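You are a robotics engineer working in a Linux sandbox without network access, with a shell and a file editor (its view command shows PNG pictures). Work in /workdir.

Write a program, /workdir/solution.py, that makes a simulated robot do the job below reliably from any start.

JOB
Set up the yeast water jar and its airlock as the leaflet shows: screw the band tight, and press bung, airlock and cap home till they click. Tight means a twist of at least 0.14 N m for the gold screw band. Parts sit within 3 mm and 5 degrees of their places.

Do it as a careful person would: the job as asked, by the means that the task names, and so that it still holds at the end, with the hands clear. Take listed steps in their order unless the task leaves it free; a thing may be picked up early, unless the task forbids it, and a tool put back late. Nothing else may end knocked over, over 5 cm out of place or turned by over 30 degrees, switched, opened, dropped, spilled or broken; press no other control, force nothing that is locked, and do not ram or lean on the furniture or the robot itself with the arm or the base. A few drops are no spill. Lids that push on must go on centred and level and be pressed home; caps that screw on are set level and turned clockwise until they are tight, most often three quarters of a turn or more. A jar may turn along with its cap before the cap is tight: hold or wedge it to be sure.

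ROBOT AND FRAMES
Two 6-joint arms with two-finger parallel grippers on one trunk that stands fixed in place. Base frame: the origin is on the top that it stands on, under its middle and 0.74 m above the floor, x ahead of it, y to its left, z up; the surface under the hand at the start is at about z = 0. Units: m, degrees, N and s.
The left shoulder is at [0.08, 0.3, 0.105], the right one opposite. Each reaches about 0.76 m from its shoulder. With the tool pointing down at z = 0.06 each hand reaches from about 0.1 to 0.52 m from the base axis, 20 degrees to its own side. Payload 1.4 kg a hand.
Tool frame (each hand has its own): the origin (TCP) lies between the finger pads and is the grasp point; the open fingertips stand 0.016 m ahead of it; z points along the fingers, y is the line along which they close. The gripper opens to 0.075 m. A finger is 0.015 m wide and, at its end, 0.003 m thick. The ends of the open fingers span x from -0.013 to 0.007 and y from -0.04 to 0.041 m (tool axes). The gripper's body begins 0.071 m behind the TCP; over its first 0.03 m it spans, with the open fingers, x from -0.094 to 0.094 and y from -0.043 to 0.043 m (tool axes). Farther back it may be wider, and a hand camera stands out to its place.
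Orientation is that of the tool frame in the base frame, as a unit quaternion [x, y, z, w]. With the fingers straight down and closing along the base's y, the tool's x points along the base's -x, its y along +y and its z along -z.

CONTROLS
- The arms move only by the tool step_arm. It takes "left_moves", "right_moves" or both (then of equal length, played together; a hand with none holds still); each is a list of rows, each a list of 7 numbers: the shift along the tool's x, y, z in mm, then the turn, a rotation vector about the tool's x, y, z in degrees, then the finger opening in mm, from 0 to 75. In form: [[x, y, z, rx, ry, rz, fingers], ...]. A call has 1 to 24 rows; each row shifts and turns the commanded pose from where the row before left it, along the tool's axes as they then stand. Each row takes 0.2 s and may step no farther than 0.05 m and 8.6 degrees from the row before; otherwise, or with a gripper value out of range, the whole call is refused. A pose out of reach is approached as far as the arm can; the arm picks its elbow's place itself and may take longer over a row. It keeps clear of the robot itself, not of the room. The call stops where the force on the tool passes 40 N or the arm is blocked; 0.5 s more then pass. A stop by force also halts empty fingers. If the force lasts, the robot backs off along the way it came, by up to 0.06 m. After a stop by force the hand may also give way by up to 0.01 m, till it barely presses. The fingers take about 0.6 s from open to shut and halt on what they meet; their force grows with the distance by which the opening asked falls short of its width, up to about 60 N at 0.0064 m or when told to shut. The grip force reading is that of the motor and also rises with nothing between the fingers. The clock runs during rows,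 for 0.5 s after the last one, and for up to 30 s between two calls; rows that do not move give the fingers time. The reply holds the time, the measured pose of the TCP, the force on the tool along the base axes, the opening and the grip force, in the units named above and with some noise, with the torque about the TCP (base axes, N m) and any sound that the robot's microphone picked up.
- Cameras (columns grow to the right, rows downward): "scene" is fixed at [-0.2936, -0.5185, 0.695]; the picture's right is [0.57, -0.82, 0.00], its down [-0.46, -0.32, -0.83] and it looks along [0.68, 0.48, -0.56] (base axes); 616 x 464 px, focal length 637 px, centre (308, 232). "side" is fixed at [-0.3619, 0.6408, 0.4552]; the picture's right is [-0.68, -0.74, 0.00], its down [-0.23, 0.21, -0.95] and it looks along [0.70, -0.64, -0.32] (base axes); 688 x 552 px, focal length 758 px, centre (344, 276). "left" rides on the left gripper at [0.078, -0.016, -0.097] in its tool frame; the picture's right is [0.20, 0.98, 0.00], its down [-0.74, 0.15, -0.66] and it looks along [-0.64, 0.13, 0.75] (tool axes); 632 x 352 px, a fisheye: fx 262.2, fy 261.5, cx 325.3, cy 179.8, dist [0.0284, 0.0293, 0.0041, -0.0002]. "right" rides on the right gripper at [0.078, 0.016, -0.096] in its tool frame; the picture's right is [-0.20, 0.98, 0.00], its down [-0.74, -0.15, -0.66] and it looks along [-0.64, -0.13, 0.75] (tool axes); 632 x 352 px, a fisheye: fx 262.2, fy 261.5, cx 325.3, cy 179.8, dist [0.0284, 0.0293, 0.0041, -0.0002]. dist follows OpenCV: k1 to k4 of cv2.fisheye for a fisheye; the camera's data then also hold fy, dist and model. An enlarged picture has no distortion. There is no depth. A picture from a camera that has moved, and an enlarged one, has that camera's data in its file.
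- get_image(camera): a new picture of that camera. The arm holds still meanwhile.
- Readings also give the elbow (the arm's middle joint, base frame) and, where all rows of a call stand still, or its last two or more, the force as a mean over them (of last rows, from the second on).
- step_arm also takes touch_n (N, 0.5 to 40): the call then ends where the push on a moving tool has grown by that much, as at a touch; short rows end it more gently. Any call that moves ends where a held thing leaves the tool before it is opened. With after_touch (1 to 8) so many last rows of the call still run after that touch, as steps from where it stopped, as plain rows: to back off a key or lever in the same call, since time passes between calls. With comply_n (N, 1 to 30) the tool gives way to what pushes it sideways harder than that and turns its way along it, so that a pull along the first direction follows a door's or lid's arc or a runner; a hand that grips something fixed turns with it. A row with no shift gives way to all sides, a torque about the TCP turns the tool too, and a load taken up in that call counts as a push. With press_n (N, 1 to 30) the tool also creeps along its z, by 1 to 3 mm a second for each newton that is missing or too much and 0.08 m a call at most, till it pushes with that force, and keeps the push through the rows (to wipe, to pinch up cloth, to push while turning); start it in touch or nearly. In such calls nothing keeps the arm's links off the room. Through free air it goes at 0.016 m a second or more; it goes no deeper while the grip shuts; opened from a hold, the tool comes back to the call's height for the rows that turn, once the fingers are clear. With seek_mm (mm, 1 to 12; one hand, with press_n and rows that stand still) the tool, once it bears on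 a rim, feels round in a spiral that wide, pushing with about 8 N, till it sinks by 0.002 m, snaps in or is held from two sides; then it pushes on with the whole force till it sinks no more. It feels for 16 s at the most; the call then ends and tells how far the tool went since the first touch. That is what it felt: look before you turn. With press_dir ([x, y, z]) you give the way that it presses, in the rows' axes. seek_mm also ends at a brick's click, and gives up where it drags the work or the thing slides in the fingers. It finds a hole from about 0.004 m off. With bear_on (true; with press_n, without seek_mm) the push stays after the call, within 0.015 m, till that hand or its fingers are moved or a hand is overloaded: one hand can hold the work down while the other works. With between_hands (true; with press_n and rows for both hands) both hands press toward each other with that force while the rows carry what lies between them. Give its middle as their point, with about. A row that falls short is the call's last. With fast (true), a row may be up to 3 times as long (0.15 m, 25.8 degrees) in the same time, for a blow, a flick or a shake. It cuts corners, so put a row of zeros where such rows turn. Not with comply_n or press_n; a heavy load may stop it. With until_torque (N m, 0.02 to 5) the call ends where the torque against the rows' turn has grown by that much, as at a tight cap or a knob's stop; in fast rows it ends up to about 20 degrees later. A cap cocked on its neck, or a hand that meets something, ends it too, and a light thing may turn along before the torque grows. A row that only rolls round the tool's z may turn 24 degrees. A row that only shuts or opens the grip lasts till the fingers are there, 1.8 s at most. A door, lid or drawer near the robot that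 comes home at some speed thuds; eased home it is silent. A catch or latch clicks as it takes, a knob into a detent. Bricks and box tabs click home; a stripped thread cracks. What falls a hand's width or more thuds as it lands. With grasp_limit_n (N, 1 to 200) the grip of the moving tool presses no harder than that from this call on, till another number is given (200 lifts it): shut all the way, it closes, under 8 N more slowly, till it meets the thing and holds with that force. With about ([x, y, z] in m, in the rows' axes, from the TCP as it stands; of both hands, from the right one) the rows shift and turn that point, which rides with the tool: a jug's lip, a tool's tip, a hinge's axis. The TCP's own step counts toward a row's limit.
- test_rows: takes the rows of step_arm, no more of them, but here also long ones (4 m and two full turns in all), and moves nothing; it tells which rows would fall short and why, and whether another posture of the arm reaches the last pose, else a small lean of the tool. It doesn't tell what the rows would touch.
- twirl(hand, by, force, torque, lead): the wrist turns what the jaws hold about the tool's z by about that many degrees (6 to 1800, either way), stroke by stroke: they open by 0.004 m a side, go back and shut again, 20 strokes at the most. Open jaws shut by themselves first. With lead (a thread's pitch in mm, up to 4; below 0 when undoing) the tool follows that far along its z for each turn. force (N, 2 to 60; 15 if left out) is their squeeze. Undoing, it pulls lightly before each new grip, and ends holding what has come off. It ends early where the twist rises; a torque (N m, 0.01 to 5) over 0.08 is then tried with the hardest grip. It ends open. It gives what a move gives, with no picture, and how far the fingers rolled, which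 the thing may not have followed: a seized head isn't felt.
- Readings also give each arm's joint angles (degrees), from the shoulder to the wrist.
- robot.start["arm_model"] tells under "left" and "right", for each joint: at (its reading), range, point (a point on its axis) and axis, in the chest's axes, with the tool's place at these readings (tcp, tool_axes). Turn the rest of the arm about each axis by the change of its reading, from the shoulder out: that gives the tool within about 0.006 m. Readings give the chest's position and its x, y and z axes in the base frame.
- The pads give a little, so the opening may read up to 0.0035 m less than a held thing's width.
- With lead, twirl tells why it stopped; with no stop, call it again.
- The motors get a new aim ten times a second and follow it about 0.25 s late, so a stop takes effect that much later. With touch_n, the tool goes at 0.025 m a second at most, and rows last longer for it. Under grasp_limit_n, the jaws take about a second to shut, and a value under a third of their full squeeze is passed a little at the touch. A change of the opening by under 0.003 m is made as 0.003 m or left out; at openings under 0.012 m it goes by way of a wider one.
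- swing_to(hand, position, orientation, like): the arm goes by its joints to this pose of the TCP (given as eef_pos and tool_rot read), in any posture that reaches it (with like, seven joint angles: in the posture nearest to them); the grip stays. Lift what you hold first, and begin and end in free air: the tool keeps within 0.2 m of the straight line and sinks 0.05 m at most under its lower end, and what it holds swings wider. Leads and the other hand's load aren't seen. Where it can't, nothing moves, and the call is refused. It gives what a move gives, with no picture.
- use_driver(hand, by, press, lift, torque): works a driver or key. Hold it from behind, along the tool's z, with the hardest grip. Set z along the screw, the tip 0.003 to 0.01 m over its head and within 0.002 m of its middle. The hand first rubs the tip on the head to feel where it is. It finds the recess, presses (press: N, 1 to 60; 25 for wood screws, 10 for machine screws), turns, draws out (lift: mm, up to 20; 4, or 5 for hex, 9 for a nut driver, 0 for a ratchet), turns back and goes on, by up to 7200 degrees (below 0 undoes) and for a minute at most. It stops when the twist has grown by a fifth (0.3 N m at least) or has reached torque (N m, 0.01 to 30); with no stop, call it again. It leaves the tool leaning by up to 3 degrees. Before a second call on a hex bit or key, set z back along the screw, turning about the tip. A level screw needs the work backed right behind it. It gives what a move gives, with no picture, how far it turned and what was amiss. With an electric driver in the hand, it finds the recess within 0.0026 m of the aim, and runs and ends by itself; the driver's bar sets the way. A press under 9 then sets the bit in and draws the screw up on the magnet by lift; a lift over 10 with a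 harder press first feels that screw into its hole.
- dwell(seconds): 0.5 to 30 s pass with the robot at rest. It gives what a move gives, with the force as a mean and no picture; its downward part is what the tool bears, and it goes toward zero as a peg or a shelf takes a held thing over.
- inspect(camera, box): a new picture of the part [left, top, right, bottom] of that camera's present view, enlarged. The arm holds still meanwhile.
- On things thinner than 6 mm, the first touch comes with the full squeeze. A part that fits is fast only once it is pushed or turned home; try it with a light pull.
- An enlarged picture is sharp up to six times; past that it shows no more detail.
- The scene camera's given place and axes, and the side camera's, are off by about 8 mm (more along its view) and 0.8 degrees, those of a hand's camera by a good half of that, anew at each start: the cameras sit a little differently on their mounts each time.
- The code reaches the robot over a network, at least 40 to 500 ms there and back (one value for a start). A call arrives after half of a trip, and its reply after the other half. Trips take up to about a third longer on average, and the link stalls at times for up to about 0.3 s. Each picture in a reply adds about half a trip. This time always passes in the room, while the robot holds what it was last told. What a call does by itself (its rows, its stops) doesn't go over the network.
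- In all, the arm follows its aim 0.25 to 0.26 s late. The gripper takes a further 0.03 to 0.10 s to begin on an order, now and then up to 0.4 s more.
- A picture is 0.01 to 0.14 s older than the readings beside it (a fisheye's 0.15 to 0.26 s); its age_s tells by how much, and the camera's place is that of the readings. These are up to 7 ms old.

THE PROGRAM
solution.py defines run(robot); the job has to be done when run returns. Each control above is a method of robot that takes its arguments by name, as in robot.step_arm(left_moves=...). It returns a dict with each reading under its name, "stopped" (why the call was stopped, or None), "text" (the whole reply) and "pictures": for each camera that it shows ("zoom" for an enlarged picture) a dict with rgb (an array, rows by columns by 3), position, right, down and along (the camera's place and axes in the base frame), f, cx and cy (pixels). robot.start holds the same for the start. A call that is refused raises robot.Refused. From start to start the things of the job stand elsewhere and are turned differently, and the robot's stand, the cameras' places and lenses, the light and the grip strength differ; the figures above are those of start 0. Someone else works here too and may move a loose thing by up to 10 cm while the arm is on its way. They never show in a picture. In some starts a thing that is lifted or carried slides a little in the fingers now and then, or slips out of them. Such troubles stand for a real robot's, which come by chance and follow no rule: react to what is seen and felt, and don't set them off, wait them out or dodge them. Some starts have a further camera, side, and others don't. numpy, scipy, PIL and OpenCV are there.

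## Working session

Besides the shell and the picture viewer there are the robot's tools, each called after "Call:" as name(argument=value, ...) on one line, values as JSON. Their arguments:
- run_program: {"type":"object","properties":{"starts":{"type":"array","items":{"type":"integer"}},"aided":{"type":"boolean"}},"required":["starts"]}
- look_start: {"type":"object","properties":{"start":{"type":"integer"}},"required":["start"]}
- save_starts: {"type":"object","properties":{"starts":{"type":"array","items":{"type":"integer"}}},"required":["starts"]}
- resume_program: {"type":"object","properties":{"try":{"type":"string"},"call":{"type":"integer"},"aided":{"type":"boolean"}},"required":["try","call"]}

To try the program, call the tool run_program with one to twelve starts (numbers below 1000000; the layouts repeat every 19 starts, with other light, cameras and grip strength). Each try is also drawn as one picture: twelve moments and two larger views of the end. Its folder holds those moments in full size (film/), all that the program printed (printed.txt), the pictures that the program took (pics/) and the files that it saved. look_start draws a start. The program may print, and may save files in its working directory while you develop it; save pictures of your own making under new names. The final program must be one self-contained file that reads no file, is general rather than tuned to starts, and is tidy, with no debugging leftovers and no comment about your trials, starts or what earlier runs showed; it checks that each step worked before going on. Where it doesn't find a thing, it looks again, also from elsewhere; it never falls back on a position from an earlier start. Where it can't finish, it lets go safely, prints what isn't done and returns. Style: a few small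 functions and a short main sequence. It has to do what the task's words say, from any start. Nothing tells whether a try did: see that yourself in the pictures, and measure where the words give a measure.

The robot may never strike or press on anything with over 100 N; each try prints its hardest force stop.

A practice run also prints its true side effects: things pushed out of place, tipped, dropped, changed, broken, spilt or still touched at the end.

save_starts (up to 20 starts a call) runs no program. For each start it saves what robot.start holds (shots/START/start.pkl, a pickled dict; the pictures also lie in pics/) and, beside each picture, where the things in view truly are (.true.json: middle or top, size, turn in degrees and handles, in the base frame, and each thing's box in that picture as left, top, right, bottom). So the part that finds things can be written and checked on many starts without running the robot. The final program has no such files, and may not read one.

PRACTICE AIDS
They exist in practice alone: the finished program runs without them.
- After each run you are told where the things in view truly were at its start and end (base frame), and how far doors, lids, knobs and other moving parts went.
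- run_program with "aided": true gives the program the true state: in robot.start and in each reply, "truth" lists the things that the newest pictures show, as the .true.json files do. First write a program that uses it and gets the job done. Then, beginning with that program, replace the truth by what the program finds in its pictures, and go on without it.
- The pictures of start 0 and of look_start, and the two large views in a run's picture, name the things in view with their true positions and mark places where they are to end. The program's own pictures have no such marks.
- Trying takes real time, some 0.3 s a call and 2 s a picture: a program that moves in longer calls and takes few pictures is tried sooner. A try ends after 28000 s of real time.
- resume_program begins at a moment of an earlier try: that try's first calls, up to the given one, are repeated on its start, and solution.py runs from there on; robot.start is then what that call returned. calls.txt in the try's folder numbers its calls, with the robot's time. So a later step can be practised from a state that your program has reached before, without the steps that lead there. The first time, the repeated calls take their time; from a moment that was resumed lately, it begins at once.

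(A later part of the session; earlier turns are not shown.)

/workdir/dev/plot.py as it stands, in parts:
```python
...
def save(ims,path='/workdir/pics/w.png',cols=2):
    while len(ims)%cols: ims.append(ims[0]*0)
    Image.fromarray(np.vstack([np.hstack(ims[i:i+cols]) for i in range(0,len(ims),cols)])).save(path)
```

```bash
cd /workdir/runs; for s in 1027 1038; do echo == $s; ls 042_start$s; ls 042_start$s/pics | grep png | tr '\n' ' '; echo; head -3 042_start$s/calls.txt | cut -c1-250; done; cat /workdir/src/e_find.py
```

```text
== 1027
calls.txt
film
film.png
pics
printed.txt
solution.py
000_left.png 000_right.png 000_scene.png 000_side.png 009_left.png 013_left.png 017_left.png 020_left.png 024_zoom.png 028_zoom.png 032_zoom.png 036_zoom.png 040_zoom.png 044_zoom.png 048_zoom.png 053_right.png 057_right.png 061_right.png 064_right.png 069_zoom.png 073_zoom.png 077_zoom.png 081_zoom.png 086_zoom.png 090_zoom.png 095_zoom.png 099_zoom.png 1003_left.png 1006_left.png 1009_left.png 1012_left.png 1018_right.png 1021_right.png 1025_right.png 1028_right.png 1032_left.png 1035_left.png 1038_left.png 1041_left.png 1046_right.png 1049_right.png 104_zoom.png 1053_right.png 1056_right.png 1060_left.png 1064_left.png 1067_left.png 1070_left.png 1074_right.png 1077_right.png 1080_right.png 1083_right.png 108_zoom.png 112_zoom.png 117_zoom.png 122_zoom.png 128_zoom.png 134_zoom.png 139_zoom.png 145_zoom.png 167_zoom.png 169_zoom.png 178_zoom.png 180_zoom.png 191_zoom.png 193_zoom.png 198_zoom.png 200_zoom.png 208_zoom.png 230_zoom.png 232_zoom.png 238_zoom.png 240_zoom.png 250_zoom.png 252_zoom.png 258_zoom.png 260_zoom.png 267_zoom.png 287_zoom.png 289_zoom.png 295_zoom.png 297_zoom.png 309_zoom.png 311_zoom.png 316_zoom.png 318_zoom.png 325_zoom.png 344_zoom.png 346_zoom.png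 351_zoom.png 353_zoom.png 366_zoom.png 368_zoom.png 562_zoom.png 564_zoom.png 571_zoom.png 594_zoom.png 600_zoom.png 624_zoom.png 628_zoom.png 631_zoom.png 636_zoom.png 642_zoom.png 647_zoom.png 650_left.png 653_left.png 656_left.png 659_left.png 663_right.png 667_right.png 670_right.png 673_right.png 676_zoom.png 682_zoom.png 704_zoom.png 706_zoom.png 715_zoom.png 717_zoom.png 724_zoom.png 726_zoom.png 739_zoom.png 741_zoom.png 755_zoom.png 757_zoom.png 762_zoom.png 801_zoom.png 803_zoom.png 808_zoom.png 813_zoom.png 815_zoom.png 819_zoom.png 822_left.png 825_left.png 828_left.png 831_left.png 835_right.png 838_right.png 841_right.png 844_right.png 849_left.png 852_left.png 855_left.png 858_left.png 862_right.png 865_right.png 868_right.png 871_right.png 875_left.png 878_left.png 881_left.png 884_left.png 888_right.png 892_right.png 895_right.png 898_right.png 902_left.png 905_left.png 909_left.png 912_left.png 916_right.png 919_right.png 922_right.png 925_right.png 929_left.png 933_left.png 936_left.png 939_left.png 944_right.png 947_right.png 950_right.png 953_right.png 957_zoom.png 961_zoom.png 964_zoom.png 968_zoom.png 973_zoom.png 977_left.png 980_left.png 983_left.png 986_left.png 990_right.png 993_right.png 996_right.png 999_right.png 
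1 2.0 s step_arm
2 5.1 s step_arm
3 7.0 s step_arm
== 1038
calls.txt
film
film.png
pics
printed.txt
solution.py
000_left.png 000_right.png 000_scene.png 000_side.png 009_left.png 013_left.png 016_left.png 020_left.png 023_zoom.png 027_zoom.png 031_zoom.png 035_zoom.png 039_zoom.png 043_zoom.png 047_zoom.png 052_right.png 056_right.png 059_right.png 063_right.png 066_zoom.png 070_zoom.png 074_zoom.png 078_zoom.png 082_zoom.png 085_zoom.png 089_zoom.png 093_zoom.png 098_zoom.png 1001_zoom.png 1004_zoom.png 1009_zoom.png 1014_zoom.png 1018_left.png 1021_left.png 1024_left.png 1027_left.png 102_zoom.png 1032_right.png 1035_right.png 1038_right.png 1041_right.png 1045_zoom.png 1048_left.png 1051_left.png 1054_left.png 1057_left.png 1061_right.png 1064_right.png 1067_right.png 1070_right.png 1075_left.png 1078_left.png 1081_left.png 1084_left.png 1088_right.png 1091_right.png 1094_right.png 1097_right.png 109_zoom.png 1101_zoom.png 1104_zoom.png 1107_left.png 1110_left.png 1113_left.png 1116_left.png 1120_right.png 1123_right.png 1127_right.png 1130_right.png 1134_left.png 1137_left.png 113_zoom.png 1140_left.png 1143_left.png 1147_right.png 1150_right.png 1153_right.png 1156_right.png 1160_zoom.png 1163_left.png 1166_left.png 1169_left.png 1172_left.png 1176_right.png 1180_right.png 1183_right.png 1186_right.png 118_zoom.png 1190_zoom.png 124_zoom.png 128_zoom.png 133_zoom.png 139_zoom.png 161_zoom.png 163_zoom.png 174_zoom.png 176_zoom.png 188_zoom.png 190_zoom.png 197_zoom.png 199_zoom.png 204_zoom.png 206_zoom.png 212_zoom.png 235_zoom.png 238_zoom.png 247_zoom.png 249_zoom.png 262_zoom.png 264_zoom.png 269_zoom.png 272_zoom.png 285_zoom.png 287_zoom.png 293_zoom.png 295_zoom.png 300_zoom.png 320_zoom.png 322_zoom.png 331_zoom.png 333_zoom.png 345_zoom.png 347_zoom.png 353_zoom.png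 355_zoom.png 360_zoom.png 378_zoom.png 380_zoom.png 390_zoom.png 392_zoom.png 397_zoom.png 399_zoom.png 411_zoom.png 413_zoom.png 612_zoom.png 614_zoom.png 620_zoom.png 642_zoom.png 644_zoom.png 651_zoom.png 653_zoom.png 658_zoom.png 660_zoom.png 669_zoom.png 672_zoom.png 698_zoom.png 700_zoom.png 706_zoom.png 710_zoom.png 712_zoom.png 716_zoom.png 719_left.png 722_left.png 725_left.png 728_left.png 732_right.png 736_right.png 739_right.png 742_right.png 746_left.png 749_left.png 752_left.png 755_left.png 759_right.png 762_right.png 765_right.png 768_right.png 773_zoom.png 776_zoom.png 779_left.png 782_left.png 785_left.png 788_left.png 792_right.png 795_right.png 798_right.png 801_right.png 806_zoom.png 810_zoom.png 813_zoom.png 817_zoom.png 821_zoom.png 825_left.png 829_left.png 832_left.png 835_left.png 839_right.png 842_right.png 845_right.png 848_right.png 852_left.png 855_left.png 858_left.png 861_left.png 865_right.png 868_right.png 872_right.png 875_right.png 879_zoom.png 883_zoom.png 886_left.png 889_left.png 892_left.png 895_left.png 899_right.png 902_right.png 905_right.png 908_right.png 913_zoom.png 916_left.png 919_left.png 922_left.png 925_left.png 929_right.png 933_right.png 936_right.png 939_right.png 943_left.png 947_left.png 950_left.png 953_left.png 957_right.png 960_right.png 963_right.png 966_right.png 970_left.png 973_left.png 976_left.png 979_left.png 983_right.png 986_right.png 989_right.png 992_right.png 997_zoom.png 
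1 1.6 s step_arm
2 4.3 s step_arm
3 6.0 s step_arm
# ---------------------------------------------------------------- finding things

def log_colours(rgb):
    """Two hues and a shade."""
    logs = np.log(rgb + 0.03)
    return np.concatenate([logs[..., [0, 2]] - logs[..., 1:2], 0.25 * logs.mean(-1, keepdims=True)], -1)


def seen_colours(view, points, things=()):
    """The colours at these points, and which of them the picture shows."""
    pixels, eye = view.project(points), view.pose[:3, 3]
    rgb = view.sample(view.smooth, pixels)
    seen = view.covers(pixels) & (rgb.max(-1) > 0.08)
    rays = eye + unit(points[seen] - eye)[:, None] * np.arange(0.06, 0.17, 0.004)[:, None]
    seen[seen] = hand_distance(apply(view.arm.eye() @ inv(view.pose), rays), view.gap).min(1) > 3 * MM
    for thing in things:
        rays = points[seen, None] + unit(eye - points[seen])[:, None] * np.arange(-0.02, 0.16, 0.008)[:, None]
        seen[seen] = thing.distance(rays).min(1) > 0
    return log_colours(rgb), seen


def wood_colour(views):
    middle = grid(np.arange(0.24, 0.46, 0.01), np.arange(-0.2, 0.35, 0.01), [BOARD_TOP])
    return np.median(np.vstack([colours[seen] for colours, seen in (seen_colours(view, middle) for view in views)]), 0)


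def colour_patches(cell, thing, xs, ys, height):
    """How much each place of the grid looks like the middle of a patch of the thing's colour and size."""
    points, colour = grid(xs, ys, [BOARD_TOP + height]), np.array(COLOURS[thing.name])
    votes, weights = np.zeros(len(points)), np.full(len(points), 2.0)
    for view in cell.views:
        colours, seen = seen_colours(view, points, cell.hiding(thing))
        weight = seen / norm(points - view.pose[:3, 3], axis=1) ** 2
        votes += weight * np.exp(-(norm(colours - view.arm.wood - colour, axis=1) / (0.05 + 0.25 * norm(colour))) ** 2)
        weights += weight
    size = min(thing.radius, 0.05) / (xs[1] - xs[0])
    near, wide = (cv2.GaussianBlur((votes / weights).reshape(len(xs), -1), (0, 0), size * k).ravel() for k in (0.6, 1.8))
    return near - wide


def colour_spots(cell, thing):
    """The likeliest places of the thing by its colour, best first."""
    xs, ys = np.arange(0.07, 0.6, 4 * MM), np.arange(-0.55, 0.65, 4 * MM)
    heights = (0.02, 0.06) if thing is cell.jar else (min(0.7 * thing.height, 1.3 * thing.radius),)
    score = np.min([colour_patches(cell, thing, xs, ys, height) for height in heights], 0)
    points, spots = grid(xs, ys, [0]), []
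    if cell.board.pose is not None:
        score *= np.interp(cell.board.distance(points + UP * BOARD_TOP / 2), [0, 0.02], [1, 0.7])
        score *= np.interp(apply(inv(cell.board.pose), points)[:, 0], [0.14, 0.16, 0.19, 0.2], [1, 0.4, 0.4, 0])    # the leaflet
    enough = max(0.01, 0.4 * score.max())
    while len(spots) < 4 and score.max() > enough:
        spots.append(points[score.argmax()])
        score[norm(points - spots[-1], axis=1) < 2 * min(thing.radius, 0.05) + 0.01] = 0
    return spots


def overview(cell, arm):
    """Pictures of the whole board from one arm; each time after the first from other places."""
    views, vary = [], (arm.wood is not None) * np.array([0.03, 0.02, 12, 15, 6])
    for place in [(0.15, 0.18, -10, 25, 30), (0.18, 0.19, 10, -40, 25), (0.15, 0.18, -45, -35, 25), (0.3, 0.18, -65, -40, 35)]:
        choices = np.array([posture(arm, *place + vary * random.uniform([0, 0, -1, -1, 0], 1)) for _ in range(20)])
        with suppress(Blocked):
            cell.travel_to_any(arm, choices[(room(choices) > 0) & (cell.clearance(arm, choices) > 5 * MM)])
            views.append(arm.look())
    if arm.wood is None:
        arm.wood = wood_colour(views)
    return views


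def look_around(cell):
    cell.views = []
    for arm in cell.arms:
        cell.park(cell.other(arm))
        cell.views += overview(cell, arm)


def find_board(cell):
    poses = pose(p=grid([0.29, 0.35, 0.41], np.arange(-0.12, 0.25, 0.06), [0]))
    shifts = grid(*[np.arange(-32, 33, 4)] * 2, [0]) * MM
    locate(cell.views, cell.board, poses, shifts, 2, spread([20, 20, 1], [0.2, 0.2, 3]), cell.standing(), tries=2)
    cell.board.pose = pose(turn(2, heading(cell.board.pose[:3, 0])), cell.board.pose[:3, 3] * [1, 1, 0])


def resting(cell, thing, spot, tilt, yaws):
    """The thing's poses with its middle over the spot, on whatever is flat there."""
    low = np.min(np.cos(tilt) * (thing.profile[:, 1] - thing.middle[2]) - np.sin(tilt) * thing.profile[:, 0])
    flats = [flat for flat in (cell.board, cell.stand) if flat is not thing and flat.radial(apply(inv(flat.pose), spot), flat.core) < 0]
    floor = sum(flat.height for flat in flats)
    return pose(turn(2, np.array(yaws) * DEG) @ turn(1, tilt), spot + (floor - low) * UP) @ pose(p=-thing.middle)


def resting_poses(cell, thing, spot):
    """The ways in which the thing may stand, lie or lean: their poses, how freely they vary and how likely they are."""
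    if thing.core:
        return [(resting(cell, thing, spot, 0, range(0, 90, 6)), spread([6, 6, 2], [1, 1, 6]), 1)]
    lying = [(resting(cell, thing, spot, tilt, range(0, 360, 12)), spread(3, 8), 0.95) for tilt in thing.leans]
    return [(resting(cell, thing, spot, 0, [0]), spread([6, 6, 2], 2), 1), *lying,
            (resting(cell, thing, spot, np.pi, [0]), spread([6, 6, 2], 2), 0.8)]


def aim_camera(cell, arm, point, size, elevations, earlier=()):
    """Brings the arm's camera to where nothing hides the point, away from the earlier views."""
    q, eyes = cell.viewpoints(arm, point, (0.22, 0.4), elevations)
    rays = point + unit(eyes - point)[:, None] * np.arange(0.02, 0.25, 0.01)[:, None]
    cost = sum(thing.distance(rays).min(1) < size / 4 for thing in cell.standing(cell.board)) + 4 * norm(eyes - point, axis=1)
    cost += sum((unit(eyes - point) @ unit(view.pose[:3, 3] - point)) ** 6 for view in earlier)
    cell.travel_to_any(arm, q[np.argsort(cost + random.uniform(0, 0.1, len(q)) + 0.1 * effort(q - arm.q))])


def close_view(cell, point, size, earlier=()):
    """An enlarged picture of the point, from the nearest arm that can see it or else from the one that has looked less."""
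    for arm in sorted(cell.arms, key=lambda arm: norm(arm.base[:3, 3] - point) + 0.2 * sum(view.arm is arm for view in earlier)):
        with suppress(Blocked):
            cell.park(cell.other(arm))
            aim_camera(cell, arm, point, size, (35, 75), earlier)
            return arm.look(point, size)
    raise Blocked('no camera can get a close view')


def field(thing):
    return np.hypot(thing.height, 2 * thing.radius) + 45 * MM


def hue_odds(view, thing):
    """Less than one if the picture lacks the thing's hue where it is taken to be."""
    points = apply(thing.pose, thing.middle + random.uniform(-1, 1, (3000, 3)) * [thing.radius, thing.radius, thing.height / 2])
    (colours, seen), hue = seen_colours(view, points[thing.contains(points)]), COLOURS[thing.name][:2]
    misfits = norm((colours[seen] - view.arm.wood)[:, :2] - hue, axis=1) / (0.05 + 0.25 * norm(hue))
    return np.interp(np.percentile([*misfits, 9], 30), [1.2, 2.2], [1, 0.6])


def veil_odds(view, thing):
    """Less than one unless the picture is a little bluer just inside the rim of the thing's body than just outside."""
    rings = grid(np.arange(0, 360, 10) * DEG, thing.profile[thing.profile[:, 0] == thing.radius, 1])
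    pixels = view.project(apply(thing.pose, turn(2, rings[:, 0])[:, :, 0] * thing.radius + rings[:, 1:] * UP))
    hull = cv2.convexHull(pixels.astype(np.float32))[:, 0]
    rim = np.vstack([np.linspace(a, b, int(norm(b - a) / 3) + 1) for a, b in zip(hull, np.roll(hull, 1, 0))])
    soft, out = cv2.GaussianBlur(view.smooth, (0, 0), 3), unit(rim - pixels.mean(0))
    inside, outside = (np.log(view.sample(soft, rim + side * out) + 0.03) @ [-1, 0, 1] for side in (-8, 8))
    return np.interp(np.mean(np.abs(inside - outside - 0.16) < 0.14), [0.35, 0.65], [0.5, 1])


def colour_odds(cell, view, thing):
    return veil_odds(view, thing) if thing is cell.airlock else hue_odds(view, thing)


def examine(cell, thing, spot):
    """Takes a close look at the spot. Returns how well the thing's outline fits there, and its pose."""
    view = close_view(cell, spot + UP * (BOARD_TOP + min(thing.height / 2, 2 * thing.radius)), field(thing) + 15 * MM)
    reach = 12 * MM + max(thing.height / 6, thing.core / 2)
    shifts, fits = grid(*[np.arange(-reach, reach, reach / 14)] * 2, [0]), []
    for poses, freedom, odds in resting_poses(cell, thing, spot):
        share = locate([view], thing, poses, shifts, 5, freedom, cell.hiding(thing), tries=min(len(poses), 5))
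        fits.append((odds * colour_odds(cell, view, thing) * share, thing.pose))
    note('spot', thing.name, spot[:2] / MM, np.array([f[0] for f in fits]))
    thing.pose = None
    return max(fits, key=lambda entry: entry[0])


def amber_map(view):
    """How much the picture, at a quarter of its size, looks like the yeast water."""
    colours = log_colours(cv2.resize(view.smooth, None, fx=0.25, fy=0.25, interpolation=cv2.INTER_AREA)) - view.arm.wood
    return np.exp(-(((colours - [0.22, -0.2, -0.22]) / [0.28, 0.33, 0.11]) ** 2).sum(-1))


def patch_contrast(image, corners):
    """How much brighter the image is within the corners' hull than around it."""
    mask = np.zeros(image.shape, np.uint8)
    for label, size in [(1, 1.3), (2, 1.0)]:
        hull = cv2.convexHull((16 * (corners.mean(0) + size * (corners - corners.mean(0))) - 8).astype(np.int32))
        cv2.fillConvexPoly(mask, hull, label, shift=4)
    means = np.bincount(mask.ravel(), image.ravel(), 3) / (np.bincount(mask.ravel(), minlength=3) + 10)
    return means[2] - means[1]


def find_liquid(views, point):
    """The pose near the point at which the jar's contents best cover the amber in the pictures, and how well they do."""
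    ambers, block = [amber_map(view) for view in views], grid([-24, 24], [-24, 24], [-43, 43]) * MM
    places = point * [1, 1, 0] + random.uniform([-0.1, -0.1, 0.03], [0.1, 0.1, 0.11], (2000, 3))
    poses = pose(Rotation.from_quat(random.normal(size=(2000, 4))).as_matrix(), places)
    for size in np.geomspace(20, 1.5, 12):
        scores = np.mean([[patch_contrast(amber, corners / 4) for corners in view.project(apply(poses, block))]
                          for view, amber in zip(views, ambers)], 0)
        best = poses[np.argsort(-scores)[:30]]
        poses = np.array([*best, *[T @ twist(random.normal(size=6) * spread(size / 1.5, size)) for T in best for _ in range(10)]])
    return best[0], scores.max()


def examine_jar(cell, jar, spot):
    """Like examine, but from several sides, for a jar that may have fallen in any way."""
    views, point, fits = [], spot + 60 * MM * UP, []
    try:
        for size in (0.32, 0.32, 0.24, 0.24, 0.24):
            jar.pose = pose(p=point * [1, 1, 0] + 50 * MM * UP)         # keeps the arms clear of it
            views.append(close_view(cell, point, size, views))
            if len(views) > 1:
                liquid, score = find_liquid(views[-4:], point)
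                point = liquid[:3, 3]
                note('liquid', point / MM, score)
                if score < 0.2:
                    return 0, None
        for end in (0, np.pi):
            poses = liquid @ pose(turn(0, end) @ turn(2, np.arange(0, 90, 15) * DEG)) @ pose(p=-45.5 * MM * UP)
            share = locate(views[2:], jar, poses, grid(*[np.arange(-6, 7, 2)] * 3) * MM, 2, spread(5, 6), cell.hiding(jar))
            fits.append((share * np.interp(tilt_of(jar.pose) / DEG, [95, 105, 180], [1, 0.9, 0.6]) * min(score / 0.35, 1), jar.pose))
            note('jar', share, jar.centre() / MM, tilt_of(jar.pose) / DEG)
            SHOW(views[2:], [jar], cell)
        return max(fits, key=lambda entry: entry[0])
    finally:
        jar.pose = None


def likely_spots(cell, thing, was):
    """Where the thing was, then the spots of its colour, then those that are seen from elsewhere."""
    if was is not None:
        yield apply(was, thing.middle) * [1, 1, 0]
    for attempt in range(3):
        if attempt or was is not None:
            look_around(cell)
        yield from colour_spots(cell, thing)


def find(cell, thing, doubt=0):
    """Examines the likely spots until the thing's outline fits well, the more so the more doubt there is; else keeps the best fit."""
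    was, thing.pose, cell.searching, fits = thing.pose, None, True, [(0, None)]
    look = examine_jar if thing is cell.jar and (was is not None or doubt) else examine
    for spot in likely_spots(cell, thing, was):
        with suppress(Blocked):
            fits.append(look(cell, thing, spot))
        if fits[-1][0] > (1.45 + 0.1 * doubt) * thing.least:
            break
    share, T = max(fits, key=lambda entry: entry[0])
    if share < 1.15 * thing.least:
        raise Trouble(f'the {thing.name} cannot be found')
    ideal = resting(cell, thing, apply(T, thing.middle) * [1, 1, 0], tilt_of(T), [0])[0]
    sunk = (apply(ideal, thing.middle) - apply(T, thing.middle))[2]
    thing.pose, cell.searching = shifted(T, UP * np.clip(sunk, 0, 6 * MM)), False


def find_stack(cell):
    """Finds the stand again; if it has been moved, so has all that is on it."""
    was = cell.stand.pose
    try:
        find(cell, cell.stand)
        moved = untwist(squared(inv(was) @ cell.stand.pose)) * [1, 1, 0, 0, 0, 1]
    finally:
        cell.stand.pose = was
    note('stand moved', moved / spread(1, 1))
    if (np.abs(moved) > spread(4, 3)).any():
        for thing in cell.stack:
            thing.pose = was @ twist(moved) @ inv(was) @ thing.pose


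def sight_stand(view, stand, rough):
    """Where this view has the stand, in the camera's frame; rough says that its place is known only roughly."""
    known = stand.pose
    poses = [shifted(known @ pose(turn(2, yaw * DEG)), depth * MM * view.pose[:3, 2])
             for yaw in (np.arange(-45, 45, 6) if rough else (-3, 0, 3)) for depth in (-24, -12, 0, 12, 24)]
    shifts = sideways(view, stand.centre(), *((0.04, 0.004) if rough else (0.024, 0.002)))
    share = locate([view], stand, poses, shifts, 4, spread(20, 5), tries=5)
    found, stand.pose = stand.pose, known
    return inv(view.pose) @ found if share > 0.66 else None


def adjust_arms(cell, sights):
    """Finds the arms' errors and the stand's place that explain the sights best. Returns the worst misfit."""
    stand = cell.stand.pose

    def misfits(x):
        placed, out = stand @ twist(np.array([*x[48:50], 0, 0, 0, x[50]])), []
        for arm, errors in zip(cell.arms, x[:48].reshape(2, -1) * ERROR_SPREAD):
            if any(view.arm is arm for view, _ in sights):
                q, slack, seen = map(np.array, zip(*[(view.q, view.slack, T) for view, T in sights if view.arm is arm]))
                off = inv(placed) @ arm.frames(q, errors, slack)[6] @ arm.eye(errors) @ seen
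                out.append(untwist(squared(off) @ pose(p=0.04 * UP)) - np.r_[0.04 * UP, 0, 0, 0])
        return np.r_[(np.vstack(out) / spread(0.4, 0.12)).ravel(), x[:48]]

    solved = least_squares(misfits, np.r_[np.concatenate([arm.errors / ERROR_SPREAD for arm in cell.arms]), 0, 0, 0])
    for arm, errors in zip(cell.arms, solved.x[:48].reshape(2, -1) * ERROR_SPREAD):
        arm.errors = errors
    cell.stand.pose = stand @ twist(np.array([*solved.x[48:50], 0, 0, 0, solved.x[50]]))
    return np.abs(solved.fun[:-48]).max()


def squared(T):
    """The pose turned about its own z by the quarter turns that bring it nearest to no turn."""
    angle = heading(T[..., :3, 0])
    return T @ pose(turn(2, wrap(angle, np.pi / 2) - angle))


def calibrate(cell, arm, sights, count=7):
    """Views the stand from postures that differ as much as they can."""
    tried, known = [], 0
    while known < count:
        if len(tried) > known + 2 + min(known, 3):
            raise Trouble('the stand is not where it seemed to be')
        q, _ = cell.viewpoints(arm, cell.stand.centre(), (0.22, 0.35), (30, 80))
        novelty = np.min([norm((q - old) * [2, 2, 2, 1, 1.5, 0.7], axis=1) for old in tried], 0) if len(tried) > 1 else 0
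        cell.travel_to_any(arm, q[np.argsort(0.15 * effort(q - arm.q) - novelty + random.uniform(0, 0.02, len(q)))])
        tried.append(arm.q)
        view = arm.look(cell.stand.centre(), 0.28 if known < 2 else 0.21)
        seen = sight_stand(view, cell.stand, not known)
        misfit = None
        if seen is not None:
            misfit = adjust_arms(cell, [*sights, (view, seen)])
            if misfit < 6:
                sights.append((view, seen))
                known += 1
            else:
                adjust_arms(cell, sights)
        note('sight', arm.side, misfit)


def rise(cell):
    for arm in cell.arms:
        T = arm.tool()
        arm.go(arm.joints(pose(T[:3, :3] @ turn(1, -12 * DEG), [*T[:2, 3], 0.19])), 0.6)
        cell.park(arm)


def find_stand(cell):
    """Calibrates both arms on the stand, and takes their pictures of the board."""
    for attempt in range(4):
        with suppress(Trouble):
            cell.stand.pose, cell.views, sights = None, [], []
            for arm in cell.arms:
                cell.park(cell.other(arm))
                cell.views += overview(cell, arm)
                spots = colour_spots(cell, cell.stand) if not sights else None
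                if spots:
                    cell.stand.pose = pose(p=spots[attempt // 2 % len(spots)] + BOARD_TOP * UP)
                if cell.stand.pose is None:
                    raise Trouble('no stand in sight')
                calibrate(cell, arm, sights)
            for view in cell.views:
                view.pose = view.arm.frames(view.q, slack=view.slack)[6] @ view.arm.eye()
            return
    raise Trouble('the stand cannot be found')


def survey(cell):
    find_stand(cell)
    find_board(cell)
    note('board', cell.board.pose[:3, 3] / MM)
    for thing in cell.loose():
        with suppress(Trouble):
            find(cell, thing)


def note(*a):
    print(*[np.round(x, 2) if isinstance(x, (float, np.ndarray)) else x for x in a])
```

View /workdir/runs/042_start1038/film.png

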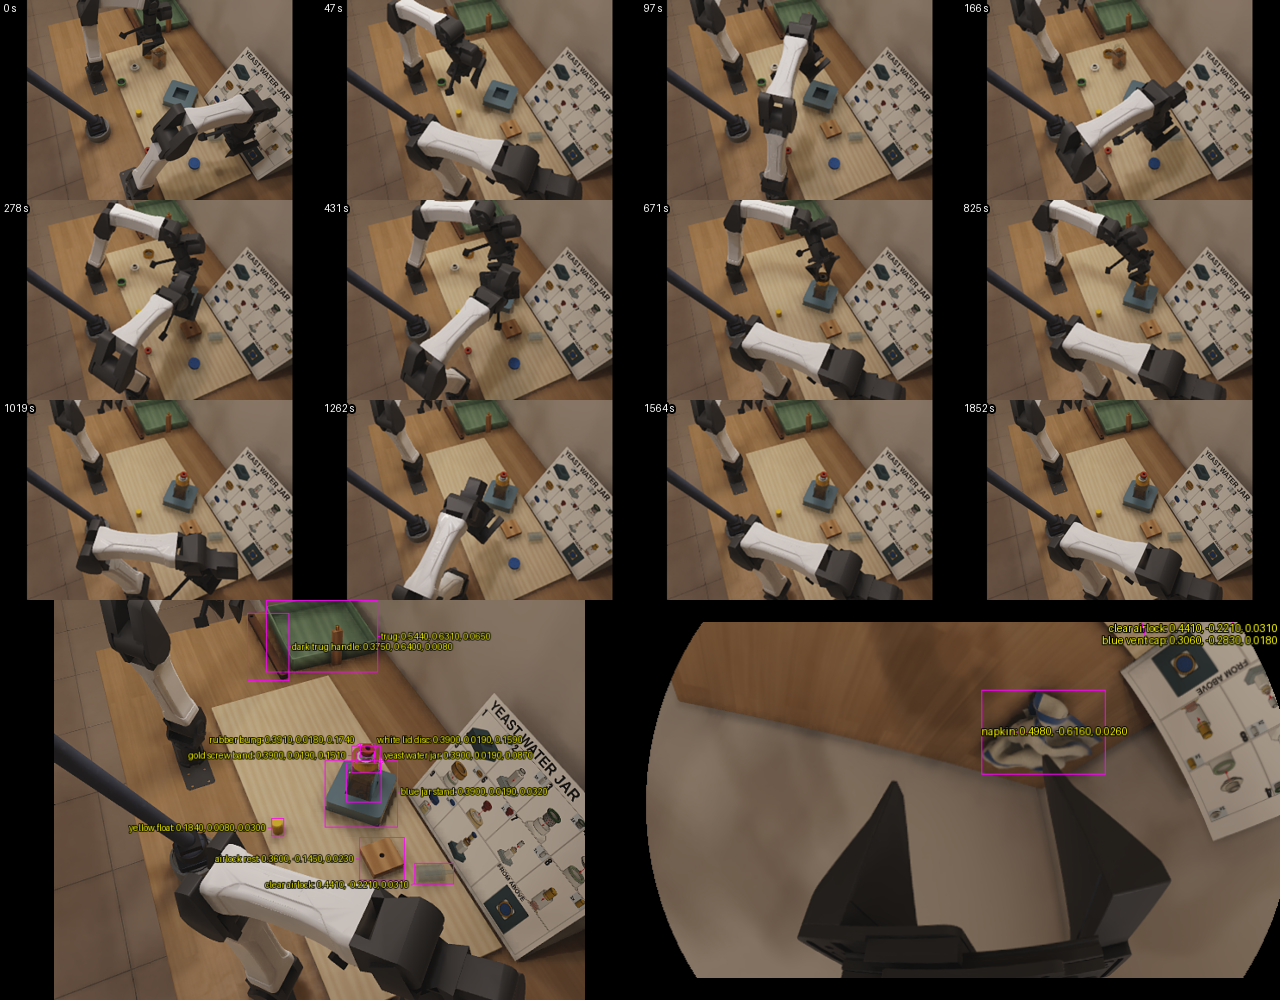

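```bash
cd /workdir; cat dev/mont.py; cat > /tmp/m.py <<'E'
import sys
from PIL import Image, ImageDraw
d,out,*ids=sys.argv[1:]
W=320;cols=4;rows=(len(ids)+cols-1)//cols
im=Image.new('RGB',(W*cols,W*rows))
for k,i in enumerate(ids):
    p=Image.open(f'{d}/pics/{i}_zoom.png').convert('RGB');p.thumbnail((W,W));ImageDraw.Draw(p).text((4,4),i,fill=(255,255,0));im.paste(p,(k%cols*W,k//cols*W))
im.save(out)
E
python3 /tmp/m.py runs/042_start1038 /tmp/a.png 642 644 651 653 658 660 669 672 698 700 710 712; python3 /tmp/m.py runs/042_start1027 /tmp/b.png 704 706 715 717 739 741 755 757 762 801 803 813 815 819; sed -n '660,716p' runs/042_start1038/calls.txt | tr '\n' ';'
```

```text
from PIL import Image, ImageDraw
import numpy as np
def mont(ims,path,cols=3,w=632,h=None,labels=None):
    ims=[Image.fromarray(np.asarray(i).astype(np.uint8)) if not isinstance(i,Image.Image) else i for i in ims]
    if h is None: h=max(int(i.size[1]*w/i.size[0]) for i in ims)
    M=Image.new('RGB',(cols*w,((len(ims)+cols-1)//cols)*h))
    for j,i in enumerate(ims):
        s=min(w/i.size[0],h/i.size[1]);i=i.convert('RGB').resize((int(i.size[0]*s),int(i.size[1]*s)),Image.LANCZOS)
        if labels: ImageDraw.Draw(i).text((3,3),str(labels[j]),fill=(255,255,0))
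        M.paste(i,((j%cols)*w,(j//cols)*h))
    M.save(path)
660 986.6 s swing_to;661 986.8 s inspect;662 993.6 s step_arm;663 994.5 s swing_to;664 994.6 s get_image;665 998.5 s step_arm;666 999.4 s swing_to;667 999.7 s get_image;668 1002.1 s step_arm;669 1003.0 s swing_to;670 1003.1 s get_image;671 1005.7 s step_arm;672 1006.6 s swing_to;673 1006.8 s get_image;674 1011.8 s step_arm;675 1014.6 s step_arm;676 1015.5 s swing_to;677 1015.7 s get_image;678 1019.0 s step_arm;679 1019.9 s swing_to;680 1020.1 s get_image;681 1022.9 s step_arm;682 1023.8 s swing_to;683 1024.0 s get_image;684 1026.1 s step_arm;685 1027.0 s swing_to;686 1027.2 s get_image;687 1036.0 s step_arm;688 1038.3 s step_arm;689 1039.2 s swing_to;690 1039.3 s get_image;691 1042.0 s step_arm;692 1042.9 s swing_to;693 1043.0 s get_image;694 1045.5 s step_arm;695 1046.4 s swing_to;696 1046.6 s get_image;697 1049.4 s step_arm;698 1050.2 s swing_to;699 1050.4 s get_image;700 1054.8 s step_arm;701 1057.3 s step_arm;702 1058.2 s swing_to;703 1058.4 s get_image;704 1061.8 s step_arm;705 1062.7 s swing_to;706 1062.9 s get_image;707 1065.1 s step_arm;708 1066.0 s swing_to;709 1066.2 s get_image;710 1068.6 s step_arm;711 1069.5 s swing_to;712 1069.6 s get_image;713 1078.0 s step_arm;714 1080.3 s step_arm;715 1081.2 s swing_to;716 1081.4 s inspect;
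```

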